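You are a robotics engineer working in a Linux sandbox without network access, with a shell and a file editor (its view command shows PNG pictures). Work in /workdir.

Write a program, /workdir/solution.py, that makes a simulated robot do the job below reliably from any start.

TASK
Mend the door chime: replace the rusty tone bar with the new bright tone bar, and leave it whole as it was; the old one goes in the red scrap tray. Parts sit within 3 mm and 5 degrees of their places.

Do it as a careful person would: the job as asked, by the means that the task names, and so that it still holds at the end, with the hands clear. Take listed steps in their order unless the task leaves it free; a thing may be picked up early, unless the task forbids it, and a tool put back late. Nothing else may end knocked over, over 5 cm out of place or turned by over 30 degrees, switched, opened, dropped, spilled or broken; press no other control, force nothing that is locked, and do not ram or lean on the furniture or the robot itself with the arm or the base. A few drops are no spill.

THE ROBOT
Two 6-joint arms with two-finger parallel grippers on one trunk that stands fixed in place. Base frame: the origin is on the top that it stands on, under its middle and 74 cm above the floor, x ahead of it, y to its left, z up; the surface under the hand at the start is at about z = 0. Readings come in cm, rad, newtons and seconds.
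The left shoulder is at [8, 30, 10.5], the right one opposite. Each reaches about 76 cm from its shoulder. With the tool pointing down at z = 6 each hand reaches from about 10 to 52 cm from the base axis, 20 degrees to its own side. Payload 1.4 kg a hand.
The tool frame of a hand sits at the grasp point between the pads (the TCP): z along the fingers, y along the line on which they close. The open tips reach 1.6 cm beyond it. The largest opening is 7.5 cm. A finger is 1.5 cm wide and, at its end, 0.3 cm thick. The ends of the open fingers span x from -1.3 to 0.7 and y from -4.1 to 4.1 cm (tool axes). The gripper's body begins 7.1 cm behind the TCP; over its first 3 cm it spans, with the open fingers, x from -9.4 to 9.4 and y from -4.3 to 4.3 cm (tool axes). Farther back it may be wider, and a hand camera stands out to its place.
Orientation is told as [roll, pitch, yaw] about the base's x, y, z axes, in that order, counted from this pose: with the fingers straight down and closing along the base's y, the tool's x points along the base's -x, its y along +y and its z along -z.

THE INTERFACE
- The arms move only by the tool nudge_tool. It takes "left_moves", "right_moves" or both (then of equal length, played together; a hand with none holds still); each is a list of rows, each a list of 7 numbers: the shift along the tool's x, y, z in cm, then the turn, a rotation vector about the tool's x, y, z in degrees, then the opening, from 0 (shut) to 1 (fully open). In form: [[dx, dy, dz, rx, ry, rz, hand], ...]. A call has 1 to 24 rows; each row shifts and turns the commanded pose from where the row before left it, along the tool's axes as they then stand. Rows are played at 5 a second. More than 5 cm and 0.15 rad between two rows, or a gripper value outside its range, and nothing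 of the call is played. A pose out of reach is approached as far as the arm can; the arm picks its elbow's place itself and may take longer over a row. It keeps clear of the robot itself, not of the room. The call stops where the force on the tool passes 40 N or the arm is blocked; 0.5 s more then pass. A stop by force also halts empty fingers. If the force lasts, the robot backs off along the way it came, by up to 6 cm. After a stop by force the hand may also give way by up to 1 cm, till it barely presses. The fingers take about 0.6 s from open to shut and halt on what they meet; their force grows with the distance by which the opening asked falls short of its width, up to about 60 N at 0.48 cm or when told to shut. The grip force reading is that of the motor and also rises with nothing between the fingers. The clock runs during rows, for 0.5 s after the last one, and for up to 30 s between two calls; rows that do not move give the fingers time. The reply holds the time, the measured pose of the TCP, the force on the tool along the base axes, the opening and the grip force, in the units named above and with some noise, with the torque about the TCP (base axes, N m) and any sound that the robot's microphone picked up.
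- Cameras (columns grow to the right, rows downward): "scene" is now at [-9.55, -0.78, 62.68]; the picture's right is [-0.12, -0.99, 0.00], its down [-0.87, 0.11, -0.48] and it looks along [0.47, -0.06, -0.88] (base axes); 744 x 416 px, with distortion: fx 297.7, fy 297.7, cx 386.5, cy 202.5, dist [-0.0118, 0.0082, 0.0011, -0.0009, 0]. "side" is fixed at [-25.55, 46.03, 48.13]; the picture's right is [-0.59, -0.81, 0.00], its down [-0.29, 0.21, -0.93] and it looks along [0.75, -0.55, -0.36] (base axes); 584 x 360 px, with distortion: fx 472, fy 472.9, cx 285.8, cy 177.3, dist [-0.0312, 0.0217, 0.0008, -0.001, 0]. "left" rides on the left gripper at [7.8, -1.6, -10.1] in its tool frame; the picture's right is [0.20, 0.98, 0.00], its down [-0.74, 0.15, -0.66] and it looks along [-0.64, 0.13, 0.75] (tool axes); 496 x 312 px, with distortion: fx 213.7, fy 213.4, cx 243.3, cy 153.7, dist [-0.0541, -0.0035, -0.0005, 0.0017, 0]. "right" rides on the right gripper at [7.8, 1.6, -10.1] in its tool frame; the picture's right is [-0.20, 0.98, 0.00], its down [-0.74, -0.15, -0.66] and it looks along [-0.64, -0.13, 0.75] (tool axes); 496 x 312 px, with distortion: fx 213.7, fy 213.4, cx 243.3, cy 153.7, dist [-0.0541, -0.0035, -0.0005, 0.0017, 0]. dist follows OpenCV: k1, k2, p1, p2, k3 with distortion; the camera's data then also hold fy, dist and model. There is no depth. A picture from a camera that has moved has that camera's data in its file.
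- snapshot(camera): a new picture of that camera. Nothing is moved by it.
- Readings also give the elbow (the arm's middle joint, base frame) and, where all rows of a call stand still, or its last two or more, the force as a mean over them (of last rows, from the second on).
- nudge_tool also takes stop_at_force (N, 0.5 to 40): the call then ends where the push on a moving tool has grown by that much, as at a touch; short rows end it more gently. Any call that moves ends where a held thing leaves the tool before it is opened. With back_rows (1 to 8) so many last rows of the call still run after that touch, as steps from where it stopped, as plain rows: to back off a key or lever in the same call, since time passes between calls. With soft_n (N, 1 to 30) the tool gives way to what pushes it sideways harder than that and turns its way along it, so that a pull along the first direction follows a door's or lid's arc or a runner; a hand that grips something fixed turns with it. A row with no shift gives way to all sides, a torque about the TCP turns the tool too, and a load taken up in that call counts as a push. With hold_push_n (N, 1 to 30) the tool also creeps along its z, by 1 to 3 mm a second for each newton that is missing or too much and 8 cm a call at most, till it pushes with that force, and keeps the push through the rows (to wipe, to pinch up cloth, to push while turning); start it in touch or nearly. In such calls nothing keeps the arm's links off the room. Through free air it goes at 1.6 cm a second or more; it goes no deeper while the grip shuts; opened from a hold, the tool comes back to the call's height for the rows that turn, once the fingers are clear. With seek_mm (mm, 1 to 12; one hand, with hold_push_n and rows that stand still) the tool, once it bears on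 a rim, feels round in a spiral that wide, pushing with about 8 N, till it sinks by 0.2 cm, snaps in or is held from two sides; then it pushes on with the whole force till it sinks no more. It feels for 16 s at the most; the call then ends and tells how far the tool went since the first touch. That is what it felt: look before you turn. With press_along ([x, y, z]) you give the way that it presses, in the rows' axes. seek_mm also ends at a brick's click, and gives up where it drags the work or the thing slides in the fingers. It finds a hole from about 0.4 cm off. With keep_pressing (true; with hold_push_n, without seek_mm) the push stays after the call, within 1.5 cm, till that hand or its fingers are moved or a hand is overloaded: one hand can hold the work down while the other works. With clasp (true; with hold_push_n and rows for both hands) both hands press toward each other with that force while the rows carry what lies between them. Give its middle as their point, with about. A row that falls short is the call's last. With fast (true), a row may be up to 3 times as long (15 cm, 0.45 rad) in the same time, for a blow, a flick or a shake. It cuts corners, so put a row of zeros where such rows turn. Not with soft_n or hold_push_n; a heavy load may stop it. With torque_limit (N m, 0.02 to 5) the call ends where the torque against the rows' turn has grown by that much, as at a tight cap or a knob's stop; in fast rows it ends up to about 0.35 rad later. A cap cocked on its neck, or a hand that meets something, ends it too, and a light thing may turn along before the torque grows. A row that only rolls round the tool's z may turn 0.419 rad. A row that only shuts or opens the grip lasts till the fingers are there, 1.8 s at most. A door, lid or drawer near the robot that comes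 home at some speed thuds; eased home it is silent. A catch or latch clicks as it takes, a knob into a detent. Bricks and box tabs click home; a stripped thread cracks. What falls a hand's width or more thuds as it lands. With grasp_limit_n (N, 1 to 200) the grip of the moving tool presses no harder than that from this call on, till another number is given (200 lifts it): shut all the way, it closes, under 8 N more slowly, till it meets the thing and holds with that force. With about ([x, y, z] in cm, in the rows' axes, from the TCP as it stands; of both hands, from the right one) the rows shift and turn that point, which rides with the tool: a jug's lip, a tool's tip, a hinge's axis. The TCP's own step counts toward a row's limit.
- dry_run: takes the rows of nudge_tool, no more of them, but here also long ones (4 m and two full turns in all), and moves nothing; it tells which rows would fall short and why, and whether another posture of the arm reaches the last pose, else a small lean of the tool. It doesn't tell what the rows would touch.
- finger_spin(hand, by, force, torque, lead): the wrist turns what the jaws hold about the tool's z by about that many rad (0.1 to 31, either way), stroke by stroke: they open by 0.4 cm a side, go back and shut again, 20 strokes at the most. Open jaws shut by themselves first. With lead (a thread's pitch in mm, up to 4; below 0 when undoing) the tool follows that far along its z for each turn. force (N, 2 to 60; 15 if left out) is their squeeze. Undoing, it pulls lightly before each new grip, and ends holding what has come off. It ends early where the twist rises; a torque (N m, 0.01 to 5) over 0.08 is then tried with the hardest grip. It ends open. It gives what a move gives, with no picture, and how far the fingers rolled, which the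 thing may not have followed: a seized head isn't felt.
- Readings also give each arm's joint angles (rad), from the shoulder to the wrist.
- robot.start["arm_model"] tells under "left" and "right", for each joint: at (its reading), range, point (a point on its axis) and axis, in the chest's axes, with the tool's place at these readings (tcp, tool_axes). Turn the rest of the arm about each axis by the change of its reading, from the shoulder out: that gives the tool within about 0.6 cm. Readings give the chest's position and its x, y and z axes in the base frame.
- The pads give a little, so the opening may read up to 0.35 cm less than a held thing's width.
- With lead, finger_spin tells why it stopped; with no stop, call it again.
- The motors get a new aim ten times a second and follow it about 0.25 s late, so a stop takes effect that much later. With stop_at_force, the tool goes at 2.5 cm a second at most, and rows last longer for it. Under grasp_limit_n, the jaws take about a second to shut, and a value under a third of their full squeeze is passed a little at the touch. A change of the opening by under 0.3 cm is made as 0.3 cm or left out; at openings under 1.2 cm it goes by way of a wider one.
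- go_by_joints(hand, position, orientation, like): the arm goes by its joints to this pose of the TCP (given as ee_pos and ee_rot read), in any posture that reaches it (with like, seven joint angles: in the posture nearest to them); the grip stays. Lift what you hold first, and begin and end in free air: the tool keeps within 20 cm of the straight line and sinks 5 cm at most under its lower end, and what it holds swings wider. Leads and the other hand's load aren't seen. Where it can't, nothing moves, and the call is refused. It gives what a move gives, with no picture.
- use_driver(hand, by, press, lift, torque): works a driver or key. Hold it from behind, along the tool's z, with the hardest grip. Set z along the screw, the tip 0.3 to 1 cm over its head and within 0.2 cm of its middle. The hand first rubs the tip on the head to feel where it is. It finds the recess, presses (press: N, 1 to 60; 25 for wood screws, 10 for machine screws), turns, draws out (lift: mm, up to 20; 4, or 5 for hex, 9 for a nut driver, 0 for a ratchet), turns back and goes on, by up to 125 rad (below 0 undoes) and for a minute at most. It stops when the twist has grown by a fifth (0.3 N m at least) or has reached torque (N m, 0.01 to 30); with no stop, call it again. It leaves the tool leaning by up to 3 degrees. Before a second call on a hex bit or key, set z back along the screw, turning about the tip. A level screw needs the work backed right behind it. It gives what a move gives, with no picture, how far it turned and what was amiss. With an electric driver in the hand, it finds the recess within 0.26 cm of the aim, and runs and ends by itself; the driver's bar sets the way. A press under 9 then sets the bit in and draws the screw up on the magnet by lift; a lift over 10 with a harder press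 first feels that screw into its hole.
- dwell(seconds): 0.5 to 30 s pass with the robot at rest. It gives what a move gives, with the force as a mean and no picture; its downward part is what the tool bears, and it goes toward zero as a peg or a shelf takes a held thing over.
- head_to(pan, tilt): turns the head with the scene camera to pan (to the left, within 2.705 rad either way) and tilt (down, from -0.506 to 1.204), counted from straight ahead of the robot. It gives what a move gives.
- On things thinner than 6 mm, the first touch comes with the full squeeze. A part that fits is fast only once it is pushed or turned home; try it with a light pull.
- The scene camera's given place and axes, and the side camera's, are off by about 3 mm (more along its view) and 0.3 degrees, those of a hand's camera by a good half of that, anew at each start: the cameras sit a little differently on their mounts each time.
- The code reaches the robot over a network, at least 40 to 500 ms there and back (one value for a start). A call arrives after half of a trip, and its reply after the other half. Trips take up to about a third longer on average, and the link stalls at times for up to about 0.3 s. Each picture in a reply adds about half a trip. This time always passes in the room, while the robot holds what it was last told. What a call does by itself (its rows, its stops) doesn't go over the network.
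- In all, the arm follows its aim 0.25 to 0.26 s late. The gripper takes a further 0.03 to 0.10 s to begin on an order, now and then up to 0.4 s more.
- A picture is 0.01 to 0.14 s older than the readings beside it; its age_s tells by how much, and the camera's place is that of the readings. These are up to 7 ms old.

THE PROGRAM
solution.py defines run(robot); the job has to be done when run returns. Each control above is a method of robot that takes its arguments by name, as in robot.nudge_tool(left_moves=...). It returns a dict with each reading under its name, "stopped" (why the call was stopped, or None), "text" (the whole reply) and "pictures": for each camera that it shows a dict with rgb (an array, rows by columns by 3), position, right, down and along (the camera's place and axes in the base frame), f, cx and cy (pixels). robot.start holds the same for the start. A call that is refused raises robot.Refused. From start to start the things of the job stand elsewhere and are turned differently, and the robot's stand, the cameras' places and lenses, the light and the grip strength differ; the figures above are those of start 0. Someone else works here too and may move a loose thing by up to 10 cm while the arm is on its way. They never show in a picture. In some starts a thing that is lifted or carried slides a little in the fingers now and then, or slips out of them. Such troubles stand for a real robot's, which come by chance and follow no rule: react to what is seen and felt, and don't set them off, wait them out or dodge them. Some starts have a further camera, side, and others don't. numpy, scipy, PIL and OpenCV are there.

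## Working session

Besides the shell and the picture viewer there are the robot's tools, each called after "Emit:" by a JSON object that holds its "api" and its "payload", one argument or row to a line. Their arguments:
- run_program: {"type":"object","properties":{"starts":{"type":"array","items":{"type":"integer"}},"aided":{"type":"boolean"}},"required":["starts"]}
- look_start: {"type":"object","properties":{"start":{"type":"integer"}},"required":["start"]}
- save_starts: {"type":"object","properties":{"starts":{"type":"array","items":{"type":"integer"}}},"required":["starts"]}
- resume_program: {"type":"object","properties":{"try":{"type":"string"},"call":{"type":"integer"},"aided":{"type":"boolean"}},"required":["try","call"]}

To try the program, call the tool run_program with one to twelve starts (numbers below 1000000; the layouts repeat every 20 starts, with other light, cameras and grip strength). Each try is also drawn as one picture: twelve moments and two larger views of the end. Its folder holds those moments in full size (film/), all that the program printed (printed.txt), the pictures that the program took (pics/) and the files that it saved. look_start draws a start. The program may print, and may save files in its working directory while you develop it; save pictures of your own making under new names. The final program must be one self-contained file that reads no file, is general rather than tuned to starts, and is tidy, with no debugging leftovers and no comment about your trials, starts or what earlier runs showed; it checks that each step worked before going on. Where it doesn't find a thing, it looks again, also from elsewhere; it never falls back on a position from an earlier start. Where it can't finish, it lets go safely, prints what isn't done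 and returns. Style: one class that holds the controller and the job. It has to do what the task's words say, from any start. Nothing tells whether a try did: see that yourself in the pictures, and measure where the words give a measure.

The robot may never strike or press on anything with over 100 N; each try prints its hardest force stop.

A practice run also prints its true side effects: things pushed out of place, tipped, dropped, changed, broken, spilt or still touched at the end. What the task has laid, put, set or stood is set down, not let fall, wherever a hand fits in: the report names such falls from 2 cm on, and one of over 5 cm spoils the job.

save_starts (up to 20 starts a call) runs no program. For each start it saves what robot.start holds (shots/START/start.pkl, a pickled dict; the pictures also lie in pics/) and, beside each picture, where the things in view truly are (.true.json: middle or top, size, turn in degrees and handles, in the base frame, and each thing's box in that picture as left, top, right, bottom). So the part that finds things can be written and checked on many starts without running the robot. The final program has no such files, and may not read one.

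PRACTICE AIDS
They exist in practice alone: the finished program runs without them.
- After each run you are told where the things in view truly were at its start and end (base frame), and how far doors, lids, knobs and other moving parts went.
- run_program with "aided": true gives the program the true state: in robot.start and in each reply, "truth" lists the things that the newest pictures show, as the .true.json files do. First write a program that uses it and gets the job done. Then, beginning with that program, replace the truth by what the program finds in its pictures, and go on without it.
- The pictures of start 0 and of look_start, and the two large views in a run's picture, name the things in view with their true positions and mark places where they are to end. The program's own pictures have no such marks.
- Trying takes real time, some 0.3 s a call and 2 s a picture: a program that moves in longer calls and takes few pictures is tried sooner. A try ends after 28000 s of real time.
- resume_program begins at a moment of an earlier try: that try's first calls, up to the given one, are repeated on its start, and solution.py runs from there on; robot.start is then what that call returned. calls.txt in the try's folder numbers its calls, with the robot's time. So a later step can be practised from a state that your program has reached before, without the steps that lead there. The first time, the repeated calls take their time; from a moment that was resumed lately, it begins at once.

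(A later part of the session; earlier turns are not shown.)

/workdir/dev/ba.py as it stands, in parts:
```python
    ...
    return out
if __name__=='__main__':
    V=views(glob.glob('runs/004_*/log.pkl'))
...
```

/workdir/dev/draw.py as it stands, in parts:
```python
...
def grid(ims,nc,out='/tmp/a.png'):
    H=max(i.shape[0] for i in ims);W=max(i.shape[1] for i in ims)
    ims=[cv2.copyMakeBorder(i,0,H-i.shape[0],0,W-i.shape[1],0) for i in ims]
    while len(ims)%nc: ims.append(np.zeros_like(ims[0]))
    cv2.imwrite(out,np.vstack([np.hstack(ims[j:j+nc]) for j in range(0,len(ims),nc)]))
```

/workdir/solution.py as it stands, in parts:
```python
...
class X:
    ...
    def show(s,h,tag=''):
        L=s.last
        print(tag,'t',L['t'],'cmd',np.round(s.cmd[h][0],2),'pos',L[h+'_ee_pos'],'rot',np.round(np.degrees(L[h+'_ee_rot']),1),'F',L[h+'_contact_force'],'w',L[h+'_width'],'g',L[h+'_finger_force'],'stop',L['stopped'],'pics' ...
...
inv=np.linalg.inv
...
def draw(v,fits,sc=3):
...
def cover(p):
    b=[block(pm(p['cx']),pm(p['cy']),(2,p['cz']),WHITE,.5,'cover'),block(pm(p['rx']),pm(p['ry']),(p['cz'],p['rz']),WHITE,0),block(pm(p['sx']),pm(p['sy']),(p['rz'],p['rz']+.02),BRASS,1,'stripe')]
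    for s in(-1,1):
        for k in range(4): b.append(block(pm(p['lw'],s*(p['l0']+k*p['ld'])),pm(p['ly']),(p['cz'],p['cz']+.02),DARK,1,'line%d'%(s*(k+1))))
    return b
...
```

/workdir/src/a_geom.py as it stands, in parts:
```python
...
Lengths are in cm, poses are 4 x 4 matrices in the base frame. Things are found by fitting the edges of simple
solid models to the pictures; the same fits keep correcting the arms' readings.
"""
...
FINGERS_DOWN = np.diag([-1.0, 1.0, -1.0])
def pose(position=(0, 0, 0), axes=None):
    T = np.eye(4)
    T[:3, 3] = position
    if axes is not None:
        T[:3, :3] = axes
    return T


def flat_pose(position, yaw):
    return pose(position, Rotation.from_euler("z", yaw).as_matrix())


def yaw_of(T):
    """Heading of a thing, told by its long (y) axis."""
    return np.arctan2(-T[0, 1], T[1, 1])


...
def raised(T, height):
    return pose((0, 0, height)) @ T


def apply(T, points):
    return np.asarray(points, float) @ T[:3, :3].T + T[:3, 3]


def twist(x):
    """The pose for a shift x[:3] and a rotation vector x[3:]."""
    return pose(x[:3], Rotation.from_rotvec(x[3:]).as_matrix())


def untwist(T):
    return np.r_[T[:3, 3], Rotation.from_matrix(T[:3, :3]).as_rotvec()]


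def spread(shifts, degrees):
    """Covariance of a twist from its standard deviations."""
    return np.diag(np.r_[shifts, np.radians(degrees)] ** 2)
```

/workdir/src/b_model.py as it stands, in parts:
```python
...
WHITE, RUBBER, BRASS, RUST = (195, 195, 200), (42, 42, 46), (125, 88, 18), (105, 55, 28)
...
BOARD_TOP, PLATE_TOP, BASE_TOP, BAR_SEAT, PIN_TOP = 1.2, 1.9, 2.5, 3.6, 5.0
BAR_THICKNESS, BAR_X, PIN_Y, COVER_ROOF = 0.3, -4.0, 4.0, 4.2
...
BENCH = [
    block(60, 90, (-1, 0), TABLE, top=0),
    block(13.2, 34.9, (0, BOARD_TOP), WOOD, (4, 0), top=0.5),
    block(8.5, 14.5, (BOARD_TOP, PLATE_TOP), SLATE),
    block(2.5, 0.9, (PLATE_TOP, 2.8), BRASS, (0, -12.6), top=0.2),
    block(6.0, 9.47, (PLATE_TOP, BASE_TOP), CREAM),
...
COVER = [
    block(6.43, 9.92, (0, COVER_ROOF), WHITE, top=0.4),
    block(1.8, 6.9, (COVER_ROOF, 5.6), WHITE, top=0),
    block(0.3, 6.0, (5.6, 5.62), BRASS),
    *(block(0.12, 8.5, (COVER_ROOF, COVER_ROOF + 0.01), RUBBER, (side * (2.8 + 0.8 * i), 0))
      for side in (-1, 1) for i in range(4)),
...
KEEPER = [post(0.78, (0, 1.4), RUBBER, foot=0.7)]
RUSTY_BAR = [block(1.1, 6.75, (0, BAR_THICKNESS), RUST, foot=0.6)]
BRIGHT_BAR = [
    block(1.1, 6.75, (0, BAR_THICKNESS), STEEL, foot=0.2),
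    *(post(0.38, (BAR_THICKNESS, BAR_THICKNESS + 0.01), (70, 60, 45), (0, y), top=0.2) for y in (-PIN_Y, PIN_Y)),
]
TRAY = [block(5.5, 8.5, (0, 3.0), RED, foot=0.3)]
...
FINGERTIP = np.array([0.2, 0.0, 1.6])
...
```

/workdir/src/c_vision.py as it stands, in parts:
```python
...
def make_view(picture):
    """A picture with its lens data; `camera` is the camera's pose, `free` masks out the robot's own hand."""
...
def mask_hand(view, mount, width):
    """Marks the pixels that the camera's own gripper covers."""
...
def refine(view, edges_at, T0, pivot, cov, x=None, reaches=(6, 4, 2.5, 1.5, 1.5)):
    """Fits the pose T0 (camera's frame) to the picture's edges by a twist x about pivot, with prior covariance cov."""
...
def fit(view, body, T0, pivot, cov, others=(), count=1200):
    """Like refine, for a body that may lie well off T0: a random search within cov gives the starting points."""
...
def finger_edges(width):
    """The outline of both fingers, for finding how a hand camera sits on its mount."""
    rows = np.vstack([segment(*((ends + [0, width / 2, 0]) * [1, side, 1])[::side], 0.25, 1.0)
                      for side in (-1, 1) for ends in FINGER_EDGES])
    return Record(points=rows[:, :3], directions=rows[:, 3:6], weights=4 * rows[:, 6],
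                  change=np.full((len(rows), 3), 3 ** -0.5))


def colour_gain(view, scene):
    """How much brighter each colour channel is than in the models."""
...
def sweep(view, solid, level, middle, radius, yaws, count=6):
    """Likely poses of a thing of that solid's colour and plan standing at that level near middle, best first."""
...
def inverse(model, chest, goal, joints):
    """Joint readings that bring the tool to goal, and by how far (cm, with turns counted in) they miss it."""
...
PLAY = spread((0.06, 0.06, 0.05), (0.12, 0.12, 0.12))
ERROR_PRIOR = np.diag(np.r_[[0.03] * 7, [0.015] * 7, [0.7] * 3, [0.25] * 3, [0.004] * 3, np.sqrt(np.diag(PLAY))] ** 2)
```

```bash
cd /workdir; cat > src/d_job.py <<'EOF'

# ------------------------------------------------------------------------------------------------- the job

def shifted(body, by):
    return [Record(**{**vars(solid), "low": solid.low + by, "high": solid.high + by}) for solid in body]


def hand_pose(tip, yaw, tilt):
    """The tool's pose with its fingertips at tip, leaning by tilt degrees away from the camera's side."""
    axes = Rotation.from_euler("ZY", [yaw, -np.radians(tilt)]).as_matrix() @ FINGERS_DOWN
    return pose(tip - axes @ FINGERTIP, axes)


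class ChimeRepair:
    FULL_OPENING = 7.5
    HEADING = {"right": np.pi / 2, "left": -np.pi / 2}

    def __init__(self, robot):
        self.robot, self.state = robot, robot.start
        self.chest = pose(self.state["chest position"], np.array(self.state["chest axes"]).T)
        self.arms = {hand: self.new_arm(hand) for hand in self.HEADING}
        self.chime, self.head_error = None, np.eye(4)
        self.cover = self.new_thing("cover", COVER, 3.6, 4.45, (0, 0, 2.0))
        self.keepers = [self.new_thing("keeper", KEEPER, 1.6, 0.3, (BAR_X, y, 3.9)) for y in (-PIN_Y, PIN_Y)]
        self.rusty = self.new_thing("rusty bar", RUSTY_BAR, 2.2, -0.35, (BAR_X, 0, BAR_SEAT))
        self.bright = self.new_thing("bright bar", BRIGHT_BAR, 2.2, -0.35, (BAR_X, 0, BAR_SEAT))
        self.tray = self.new_thing("tray", TRAY, 0, 0, (0, 0, 0))
        self.things = [self.cover, *self.keepers, self.rusty, self.bright, self.tray]

    @staticmethod
    def new_thing(name, body, width, grip_level, seat):
        return Record(name=name, body=body, width=width, grip_level=grip_level, seat=np.array(seat, float),
                      T=None, fixed=False, in_hand=None, height=max(solid.high[2] for solid in body))

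    def new_arm(self, hand):
        view = make_view(self.state["pictures"][hand])
        told_mount = inv(self.reading(hand)) @ view.camera
        return Record(model=self.state["arm_model"][hand], aim=self.reading(hand), lag=np.zeros(3), held=None,
                      opening=self.state[hand + "_width"], told_mount=told_mount, mount=told_mount,
                      mount_cov=spread((0.1, 0.1, 0.25), (0.15, 0.15, 0.15)),
                      error=np.zeros(len(ERROR_PRIOR)), error_cov=ERROR_PRIOR.copy())

    def note(self, *words):
        pass

    # ---- where the hands are

    def reading(self, hand):
        axes = Rotation.from_euler("xyz", self.state[hand + "_ee_rot"]).as_matrix() @ FINGERS_DOWN
        return pose(self.state[hand + "_ee_pos"], axes)

    def error_map(self, hand, joints=None):
        joints = self.state[hand + "_joint angles"] if joints is None else joints
        return error_map(self.arms[hand].model, self.chest, joints)

    def tool(self, hand):
        """The tool's true pose, as far as it is known."""
        return self.reading(hand) @ twist(self.error_map(hand) @ self.arms[hand].error)

    def solve(self, hand, goal):
        """The reading at which the tool truly stands at goal, and how far the arm falls short of that."""
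        arm = self.arms[hand]
        joints = self.state[hand + "_joint angles"]
        for _ in range(2):
            reading = goal @ inv(twist(self.error_map(hand, joints) @ arm.error))
            joints, miss = inverse(arm.model, self.chest, reading, joints)
        return goal @ inv(twist(self.error_map(hand, joints) @ arm.error)), miss

    # ---- moving

    def play(self, hand, aims, step, rest=0, **options):
        """Leads the commanded pose through aims in straight lines; returns why it stopped, if it did."""
        arm = self.arms[hand]
        opening = float(np.clip(arm.opening / self.FULL_OPENING, 0, 1))
        path, at = [], arm.aim
        for aim in aims:
            x = untwist(inv(at) @ aim)
            count = int(max(1, np.ceil(norm(x[:3]) / step), np.ceil(norm(x[3:]) / 0.12)))
            path += [at @ twist(x * (i + 1) / count) for i in range(count)]
            at = aim
        path += [at] * rest
        for first in range(0, len(path), 24):
            rows, before = [], self.reading(hand)
            for aim in path[first:first + 24]:
                x = untwist(inv(arm.aim) @ aim)
                rows.append([*x[:3].tolist(), *np.degrees(x[3:]).tolist(), opening])
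                arm.aim = aim
            self.state = self.robot.nudge_tool(**{hand + "_moves": rows}, **options)
            self.loosen(arm, norm(self.reading(hand)[:3, 3] - before[:3, 3]))
            if self.state["stopped"]:
                arm.aim = self.reading(hand)
            if arm.held:
                self.check_hold(hand)
            if self.state["stopped"]:
                break
        return self.state["stopped"]

    @staticmethod
    def loosen(arm, distance):
        """The play in the joints is known only until the arm moves on."""
        keep = np.r_[np.ones(len(arm.error) - 6), np.full(6, np.exp(-0.1 - distance))]
        arm.error *= keep
        arm.error_cov *= np.outer(keep, keep)
        arm.error_cov[-6:, -6:] += (1 - keep[-1] ** 2) * PLAY

    def check_hold(self, hand):
        arm = self.arms[hand]
        thing = arm.held
        thing.T = self.tool(hand) @ thing.in_hand
        if self.state[hand + "_width"] < 0.5 * thing.width or "left the tool" in (self.state["stopped"] or ""):
            arm.held = None
            raise RuntimeError(f"the {thing.name} slipped out of the fingers")

    def move(self, hand, *goals, step=2.5, **options):
        """Takes the tool through true poses."""
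        arm = self.arms[hand]
        aims = [pose(arm.lag) @ self.solve(hand, goal)[0] for goal in goals]
        stopped = self.play(hand, aims, step, **options)
        self.note("move", hand, goals[-1][:3, 3])
        return stopped

    def shift(self, hand, by, step=0.5, **options):
        """Shifts the commanded pose, in the base's axes."""
        return self.play(hand, [pose(by) @ self.arms[hand].aim], step, **options)

    def settle(self, hand, goal, within=0.07, tries=6):
        """Creeps against the joints' friction until the tool is at goal."""
        arm = self.arms[hand]
        for _ in range(tries):
            now = self.tool(hand)
            off = goal[:3, 3] - now[:3, 3]
            turn = Rotation.from_matrix(goal[:3, :3] @ now[:3, :3].T)
            if norm(off * [1, 1, 0.6]) < within and turn.magnitude() < 0.007:
                break
            self.play(hand, [pose(arm.aim[:3, 3] + 0.9 * off, (turn ** 0.7).as_matrix() @ arm.aim[:3, :3])], 0.5)
        self.note("settled", hand, goal[:3, 3])
        return norm(goal[:3, 3] - self.tool(hand)[:3, 3])

    def travel(self, hand, goal, floor, step=2.5):
        """Goes to goal with the tool at least at the height floor on the way."""
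        now = self.tool(hand)
        height = max(floor, min(now[2, 3], goal[2, 3]))
        way = [raised(T, height - T[2, 3]) for T in (now, goal) if T[2, 3] < height - 0.1]
        if norm((goal - now)[:2, 3]) < 1.0:
            way = []
        if self.move(hand, *way, goal, step=step):
            raise RuntimeError(f"the {hand} hand met something on its way")

    def set_jaws(self, hand, opening, **options):
        arm = self.arms[hand]
        arm.opening = opening
        self.play(hand, [arm.aim], 1.0, **options)

    # ---- looking

    def surroundings(self, view, *but):
        """The bench and all things of known place, in the camera's frame."""
        known = [(thing.body, thing.T) for thing in self.things
                 if thing.T is not None and not any(thing is other for other in but)]
        return [(body, inv(view.camera) @ T) for body, T in [(BENCH, self.chime), *known]]

    def fit_bench(self, view, pivot, cov):
        """Fits the bench, with the parts that are still fast on it."""
        fixed = [thing for thing in self.things if thing.fixed]
        body = BENCH + [solid for thing in fixed for solid in shifted(thing.body, thing.seat)]
        return fit(view, body, inv(view.camera) @ self.chime, pivot, cov, self.surroundings(view, *fixed)[1:])

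    def calibrate(self, hand, view):
        """Finds how the camera sits on the hand from where the fingers show."""
        arm = self.arms[hand]
        edges = finger_edges(self.state[hand + "_width"])
        found = refine(view, lambda T: edges, inv(arm.mount), np.eye(4), arm.mount_cov, reaches=(6, 4, 3, 2, 1.5, 1.5))
        if found.score > 0.7:
            arm.mount, arm.mount_cov = inv(found.T), found.cov

    def look(self, hand):
        """A picture from the hand, whose true pose is told from the bench in it."""
        arm = self.arms[hand]
        view = make_view(self.robot.snapshot(camera=hand)["pictures"][hand])
        mask_hand(view, arm.mount, self.state[hand + "_width"])
        reading, A = view.camera @ inv(arm.told_mount), self.error_map(hand)
        error, cov = A @ arm.error, A @ arm.error_cov @ A.T
        view.camera = reading @ twist(error) @ arm.mount
        if arm.held:
            arm.held.T = view.camera @ inv(arm.mount) @ arm.held.in_hand
        bench = self.fit_bench(view, inv(arm.mount), cov)
        view.sure = bench.score > 0.55 and bench.support > 15
        if view.sure:
            gain = arm.error_cov @ A.T @ inv(cov)
            arm.error += gain @ (untwist(twist(error) @ inv(twist(bench.x))) - error)
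            arm.error_cov -= gain @ (cov - bench.cov) @ gain.T
            view.camera = reading @ twist(A @ arm.error) @ arm.mount
        view.gain = colour_gain(view, self.surroundings(view))
        self.note("look", hand, view, bench)
        if arm.held:
            self.see_held(hand, view)
        return view

    def see_held(self, hand, view):
        """Finds how the held thing sits between the fingers."""
        arm = self.arms[hand]
        thing = arm.held
        pivot = inv(arm.mount) @ pose(FINGERTIP - [0, 0, 0.5])
        found = fit(view, thing.body, inv(arm.mount) @ thing.in_hand, pivot, spread((0.2, 0.1, 0.15), (1, 3, 1.5)),
                    self.surroundings(view, thing))
        self.note("held", thing, view, found)
        if found.score > 0.5:
            thing.in_hand = arm.mount @ found.T
        thing.T = view.camera @ inv(arm.mount) @ thing.in_hand

    def see(self, thing, view, guess=None, slack=0.4):
        """Looks for a resting thing close to its believed place; says whether it is there."""
        T0 = inv(view.camera) @ (thing.T if guess is None else guess)
        found = fit(view, thing.body, T0, T0, spread((slack, slack, 0.04), (0.3, 0.3, 8 * slack)),
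                    self.surroundings(view, thing))
        self.note("see", thing, view, found)
        if found.score > 0.6 and found.support > 6:
            thing.T = view.camera @ found.T
            return True
        return False

    def find_chime(self):
        view = make_view(self.state["pictures"]["scene"])
        view.gain = np.full(3, np.percentile(view.rgb.min(2), 97) / np.mean(WHITE))
        body = BENCH[:4] + shifted(COVER[:3], self.cover.seat)
        fits = []
        for _, T in sweep(view, COVER[0], self.cover.seat[2], (38, 0), 45, np.radians(np.arange(-90, 90, 6)), 4):
            T0 = inv(view.camera) @ raised(T, -self.cover.seat[2])
            fits.append(fit(view, body, T0, T0, spread((0.8, 0.8, 0.3), (0.3, 0.3, 3))))
        best = max(fits, key=lambda one: one.score)
        seen = view.camera @ best.T
        self.chime = flat_pose((*seen[:2, 3], 0), yaw_of(seen))
        for thing in (self.cover, self.rusty, *self.keepers):
            thing.T, thing.fixed = self.chime @ pose(thing.seat), True
        self.bright.T = self.chime @ pose((-2.5, -25.5, 2.0))
        self.tray.T = self.chime @ pose((-2, 26, 1.2))

    # ---- handling

    def grip_pose(self, hand, thing, T, tilt):
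        yaw = self.HEADING[hand] + yaw_of(self.chime if thing.body is KEEPER else T)
        return hand_pose(apply(T, (0, 0, thing.grip_level + 0.5 * np.sin(np.radians(tilt)))), yaw, tilt)

    def choose_tilt(self, hand, thing, places, least):
        for tilt in range(least, 40, 5):
            poses = [raised(self.grip_pose(hand, thing, T, tilt - 4), 4) for T in places]
            if all(self.solve(hand, T)[1] < 0.1 for T in poses):
                return tilt
        return 35

    def grasp(self, hand, thing, tilt):
        arm = self.arms[hand]
        above = thing.height - thing.grip_level
        arm.opening = thing.width + 1.6
        self.travel(hand, raised(self.grip_pose(hand, thing, thing.T, tilt), above + 2.5), 10.5)
        view = self.look(hand)
        if not thing.fixed:
            self.see(thing, view)
        self.move(hand, raised(self.grip_pose(hand, thing, thing.T, tilt), above + 0.4), step=1)
        view = self.look(hand)
        if not thing.fixed:
            self.see(thing, view)
        arm.opening = thing.width + 1.1
        goal = self.grip_pose(hand, thing, thing.T, tilt)
        self.settle(hand, raised(goal, above + 0.3), 0.15)
        self.shift(hand, (0, 0, -above - 0.2))
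        self.settle(hand, goal)
        self.look(hand)
        self.set_jaws(hand, 0)
        self.note("gripped", hand)
        if abs(self.state[hand + "_width"] - thing.width) > 0.5:
            raise RuntimeError(f"the fingers missed the {thing.name}")
        view = self.look(hand)
        if not thing.fixed:
            self.see(thing, view)
        thing.in_hand, thing.fixed, arm.held = inv(self.tool(hand)) @ thing.T, False, thing

    def lift(self, hand, height):
        start = self.tool(hand)
        for _ in range(12):
            self.shift(hand, (0, 0, 0.5), 0.25)
            self.note("pull", hand)
            if self.tool(hand)[2, 3] > start[2, 3] + 0.7:
                break
        self.move(hand, raised(start, height), step=0.5)
        self.look(hand)

    def carry(self, hand, T, floor):
        thing = self.arms[hand].held
        goal = T @ inv(thing.in_hand)
        self.travel(hand, goal, floor + goal[2, 3] - T[2, 3], 1.5)

    def let_go(self, hand, rise=3.0):
        arm = self.arms[hand]
        thing, arm.held = arm.held, None
        self.set_jaws(hand, thing.width + 1.1)
        self.move(hand, raised(self.tool(hand), rise), step=1)

    def lay(self, hand, T, floor):
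        thing = self.arms[hand].held
        self.carry(hand, raised(T, 0.8), floor)
        self.look(hand)
        self.shift(hand, (0, 0, -1.2), 0.3, stop_at_force=5)
        self.note("laid", hand)
        self.let_go(hand)
        thing.T = T
        self.see(thing, self.look(hand))

    def seat(self, hand, thing, entry, floor, push):
        home = self.chime @ pose(thing.seat)
        self.carry(hand, raised(home, entry + 1.0), floor)
        self.look(hand)
        self.move(hand, raised(home, entry + 0.25) @ inv(thing.in_hand), step=0.5)
        for _ in range(3):
            self.look(hand)
            goal = raised(home, entry + 0.25) @ inv(thing.in_hand)
            if norm((goal - self.tool(hand))[:2, 3]) < 0.05:
                break
            self.settle(hand, goal, 0.05)
        for _ in range(int((entry + 0.25 + push) / 0.3)):
            self.shift(hand, (0, 0, -0.3), 0.3)
            self.note("push", hand)
        self.look(hand)
        self.move(hand, self.tool(hand), step=0.5)
        self.let_go(hand)
        thing.T = home
        self.see(thing, self.look(hand))

    def run(self):
        for hand in self.arms:
            self.calibrate(hand, make_view(self.state["pictures"][hand]))
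        self.find_chime()
        C = self.chime
        self.arms["right"].opening = 6
        self.travel("right", raised(self.grip_pose("right", self.cover, self.cover.T, 15), 6), 13)
        self.look("right")
        cover_tilt = self.choose_tilt("right", self.cover, [self.cover.T], 10)
        self.grasp("right", self.cover, cover_tilt)
        self.lift("right", 4.2)
        self.lay("right", flat_pose((C[0, 3] - 17.8, -6, 0), 0), 6.2)
        tilt = self.choose_tilt("right", self.keepers[1], [self.keepers[1].T], 10)
        for keeper, x in zip(self.keepers, (3.0, 7.0)):
            self.grasp("right", keeper, tilt)
            self.lift("right", 2.0)
            self.lay("right", C @ pose((x, -18, BOARD_TOP)), 6.0)
        self.travel("right", raised(self.grip_pose("right", self.bright, self.bright.T, 0), 7), 10)
        self.see(self.bright, self.look("right"))
        self.travel("left", raised(self.grip_pose("left", self.rusty, self.rusty.T, 35), 5), 12)
        self.look("left")
        self.grasp("left", self.rusty, self.choose_tilt("left", self.rusty, [self.rusty.T], 10))
        self.lift("left", 2.5)
        self.lay("left", raised(self.tray.T, 0.7), 6.0)
        self.travel("left", raised(self.tool("left"), 6), 10)
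        self.grasp("right", self.bright, 5)
        self.lift("right", 3.8)
        self.seat("right", self.bright, PIN_TOP - BAR_SEAT, 5.8, 0.3)
        for keeper in self.keepers:
            self.grasp("right", keeper, tilt)
            self.lift("right", 2.0)
            self.seat("right", keeper, PIN_TOP - 3.9, 6.0, 1.5)
        self.grasp("right", self.cover, cover_tilt)
        self.lift("right", 6.2)
        self.seat("right", self.cover, 0.6, 6.2, 1.5)


def run(robot):
    ChimeRepair(robot).run()
EOF
cat > dev/hook.py <<'EOF'


# ---- development hook
import pickle as _pickle, time as _time, traceback as _tb
class Tap:
    def __init__(s,robot):
        s._r=robot; s.start=robot.start; s.Refused=robot.Refused; s.calls=[]; s.lines=[]; s.n=0
    def __getattr__(s,name):
        def call(**kw):
            s.n+=1
            try: r=getattr(s._r,name)(**kw)
            except s.Refused as e:
                s.calls.append((name,kw,str(e))); s.lines.append('%3d REFUSED %s'%(s.n,e)); raise
            s.calls.append((name,kw,r))
            if r.get('stopped'): s.lines.append('%3d   STOP %s'%(s.n,r['stopped'][:130]))
            if 'heard' in r['text']: s.lines.append('%3d   HEARD %s'%(s.n,r['text'].split('heard')[1][:60].strip()))
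            return r
        return call
def _f(a,n=2): return '['+' '.join('%.*f'%(n,x) for x in a)+']'
class Dev(ChimeRepair):
    keep=None
    def rel(s,T):
        x=untwist(inv(s.chime)@T); return _f(x[:3])+_f(np.degrees(x[3:]),1)
    def note(s,kind,*a):
        st=s.state
        if kind=='look':
            h,v,f=a; txt='%s sc %.2f sup %.0f x %s%s g %s'%(h,f.score,f.support,_f(f.x[:3]),_f(np.degrees(f.x[3:]),1),_f(v.gain,1))
            if s.keep is not None: s.keep[s.robot.n]=(v,[f])
        elif kind in('see','held'):
            t,v,f=a; txt='%s sc %.2f sup %.0f at %s x %s%s'%(t.name,f.score,f.support,s.rel(v.camera@f.T),_f(f.x[:3]),_f(np.degrees(f.x[3:]),1))
            if s.keep is not None: s.keep.setdefault(s.robot.n,(v,[]))[1].append(f)
        elif a and isinstance(a[0],str) and a[0] in s.arms:
            h=a[0]; arm=s.arms[h]; T=s.tool(h)
            txt='%s tip %s lead %s F %s w %.2f'%(h[0],_f(apply(inv(s.chime)@T,FINGERTIP)),_f(arm.aim[:3,3]-s.reading(h)[:3,3]),_f(st[h+'_contact_force'],1),st[h+'_width'])
            if arm.held: txt+=' thing '+s.rel(T@arm.held.in_hand)
            if len(a)>1 and isinstance(a[1],np.ndarray): txt+=' off '+_f(T[:3,3]-a[1])
            else: txt+=' '+' '.join(map(str,a[1:]))
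        else: txt=' '.join(map(str,a))
        s.robot.lines.append('%3d %5.1f %s %s'%(s.robot.n,st['t'],kind,txt))
def run(robot):
    tap=Tap(robot)
    try: Dev(tap).run()
    except Exception: tap.lines.append(_tb.format_exc()); print('CRASH',_tb.format_exc()[-300:])
    finally:
        open('log.txt','w').write('\n'.join(tap.lines)+'\n')
        def slim(r):
            if isinstance(r,dict) and r.get('pictures'):
                r=dict(r); r['pictures']={c:{**p,'rgb':cv2.imencode('.png',p['rgb'])[1]} for c,p in r['pictures'].items()}
            return r
        _pickle.dump((slim(robot.start),[(n,k,slim(r)) for n,k,r in tap.calls]),open('calls.pkl','wb'))
EOF
cat > dev/build.sh <<'EOF'
cd /workdir; cat src/a_geom.py src/b_model.py src/c_vision.py src/d_job.py dev/hook.py > solution.py; python3 -c "import ast;ast.parse(open('/workdir/solution.py').read())"
EOF
cat > dev/replay.py <<'EOF'
"""replay.py RUN call call ... : replays a run with its own solution.py (or CUR=1: the current one) and draws these looks"""
import sys,os,pickle,importlib.util,numpy as np,cv2
sys.path.insert(0,'/workdir/dev'); from draw import *
def load(run):
    start,calls=pickle.load(open(f'/workdir/runs/{run}/calls.pkl','rb'))
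    def fat(r):
        if isinstance(r,dict) and r.get('pictures'):
            for p in r['pictures'].values(): p['rgb']=cv2.imdecode(p['rgb'],1)
        return r
    return fat(start),[(n,k,fat(r)) for n,k,r in calls]
def module(path):
    sp=importlib.util.spec_from_file_location('S',path); S=importlib.util.module_from_spec(sp); sp.loader.exec_module(S); return S
class End(BaseException): pass
class Fake:
    class Refused(Exception): pass
    def __init__(s,run,last): s.start,s.calls=load(run); s.i=0; s.last=last
    def __getattr__(s,name):
        def call(**kw):
            if s.i>=min(len(s.calls),s.last) or s.calls[s.i][0]!=name: raise End()
            s.i+=1; r=s.calls[s.i-1][2]
            if isinstance(r,str): raise s.Refused(r)
            return r
        return call
def replay(run,last=10**6,cur=False):
    S=module('/workdir/solution.py' if cur else f'/workdir/runs/{run}/solution.py'); tap=S.Tap(Fake(run,last)); job=S.Dev(tap); job.keep={}
    try: job.run()
    except End: pass
    except Exception as e: print('ended',repr(e))
    return S,job
if __name__=='__main__':
    run=sys.argv[1]; want=list(map(int,sys.argv[2:])); S,job=replay(run,max(want),os.environ.get('CUR'))
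    sc=float(os.environ.get('SC',1.5)); ims=[]
    for n in want:
        v,f=job.keep[n]; im=draw(S,v,[] if os.environ.get('RAW') else f,sc,str(n))
        if os.environ.get('CROP'):
            a=[int(int(x)*sc) for x in os.environ['CROP'].split(',')]; im=im[a[1]:a[3],a[0]:a[2]].copy(); cv2.putText(im,str(n),(3,14),0,.5,(0,255,255))
        ims.append(im)
    grid(ims,int(os.environ.get('NC',2)))
EOF
sh dev/build.sh
```

```text
(no output)
```

Emit:
{"api": "run_program", "payload": {
  "starts": [0]
}}

```text
start 0: the program ran to its end; ended at 291 s after 279 calls; force stops 0; side effects: none; picture: runs/005_start0/film.png
truly, at the start (base frame, cm): bright tone bar middle [36.9, -38.5, 2.2], turned -90.0 degrees; chime cover middle [39.4, -13.0, 4.8], turned -90.0 degrees; red scrap tray top [37.4, 13.0, 1.5], turned -90.0 degrees; chime test plate middle [39.4, -13.0, 3.1], turned -90.0 degrees; red scrap tray middle [37.4, 13.0, 2.7], turned -90.0 degrees; chime repair board middle [43.4, -13.0, 1.0], turned -90.0 degrees; door chime leaflet middle [67.9, -13.4, 13.3], turned -88.0 degrees; orange crew t-shirt middle [49.1, -61.1, 4.6], its own corners (two of the hem, then the upper outer ends) [[53.4, -51.3, 0.2], [51.5, -54.5, 0.2], [45.1, -51.5, 3.1], [46.5, -51.6, 0.4]], the middle of its top edge [47.0, -67.0, 7.9], 12% lying open
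truly, at the end (base frame, cm): brass tone bar middle [43.4, -13.0, 3.8], turned -90.0 degrees; bright tone bar middle [35.4, -12.9, 3.8], turned -90.0 degrees; rubber keeper middle [43.4, -9.0, 4.7], turned -90.0 degrees; rubber keeper middle [43.4, -17.0, 4.7], turned -90.0 degrees; chime cover middle [39.4, -13.0, 4.9], turned -90.0 degrees; rusty tone bar middle [37.4, 12.9, 1.8], turned -90.0 degrees; red scrap tray top [37.4, 13.0, 1.5], turned -90.0 degrees; chime test plate middle [39.4, -13.0, 3.1], turned -90.0 degrees; red scrap tray middle [37.4, 13.0, 2.7], turned -90.0 degrees; chime repair board middle [43.4, -13.0, 1.0], turned -90.0 degrees; door chime leaflet middle [67.9, -13.4, 13.3], turned -88.0 degrees
```

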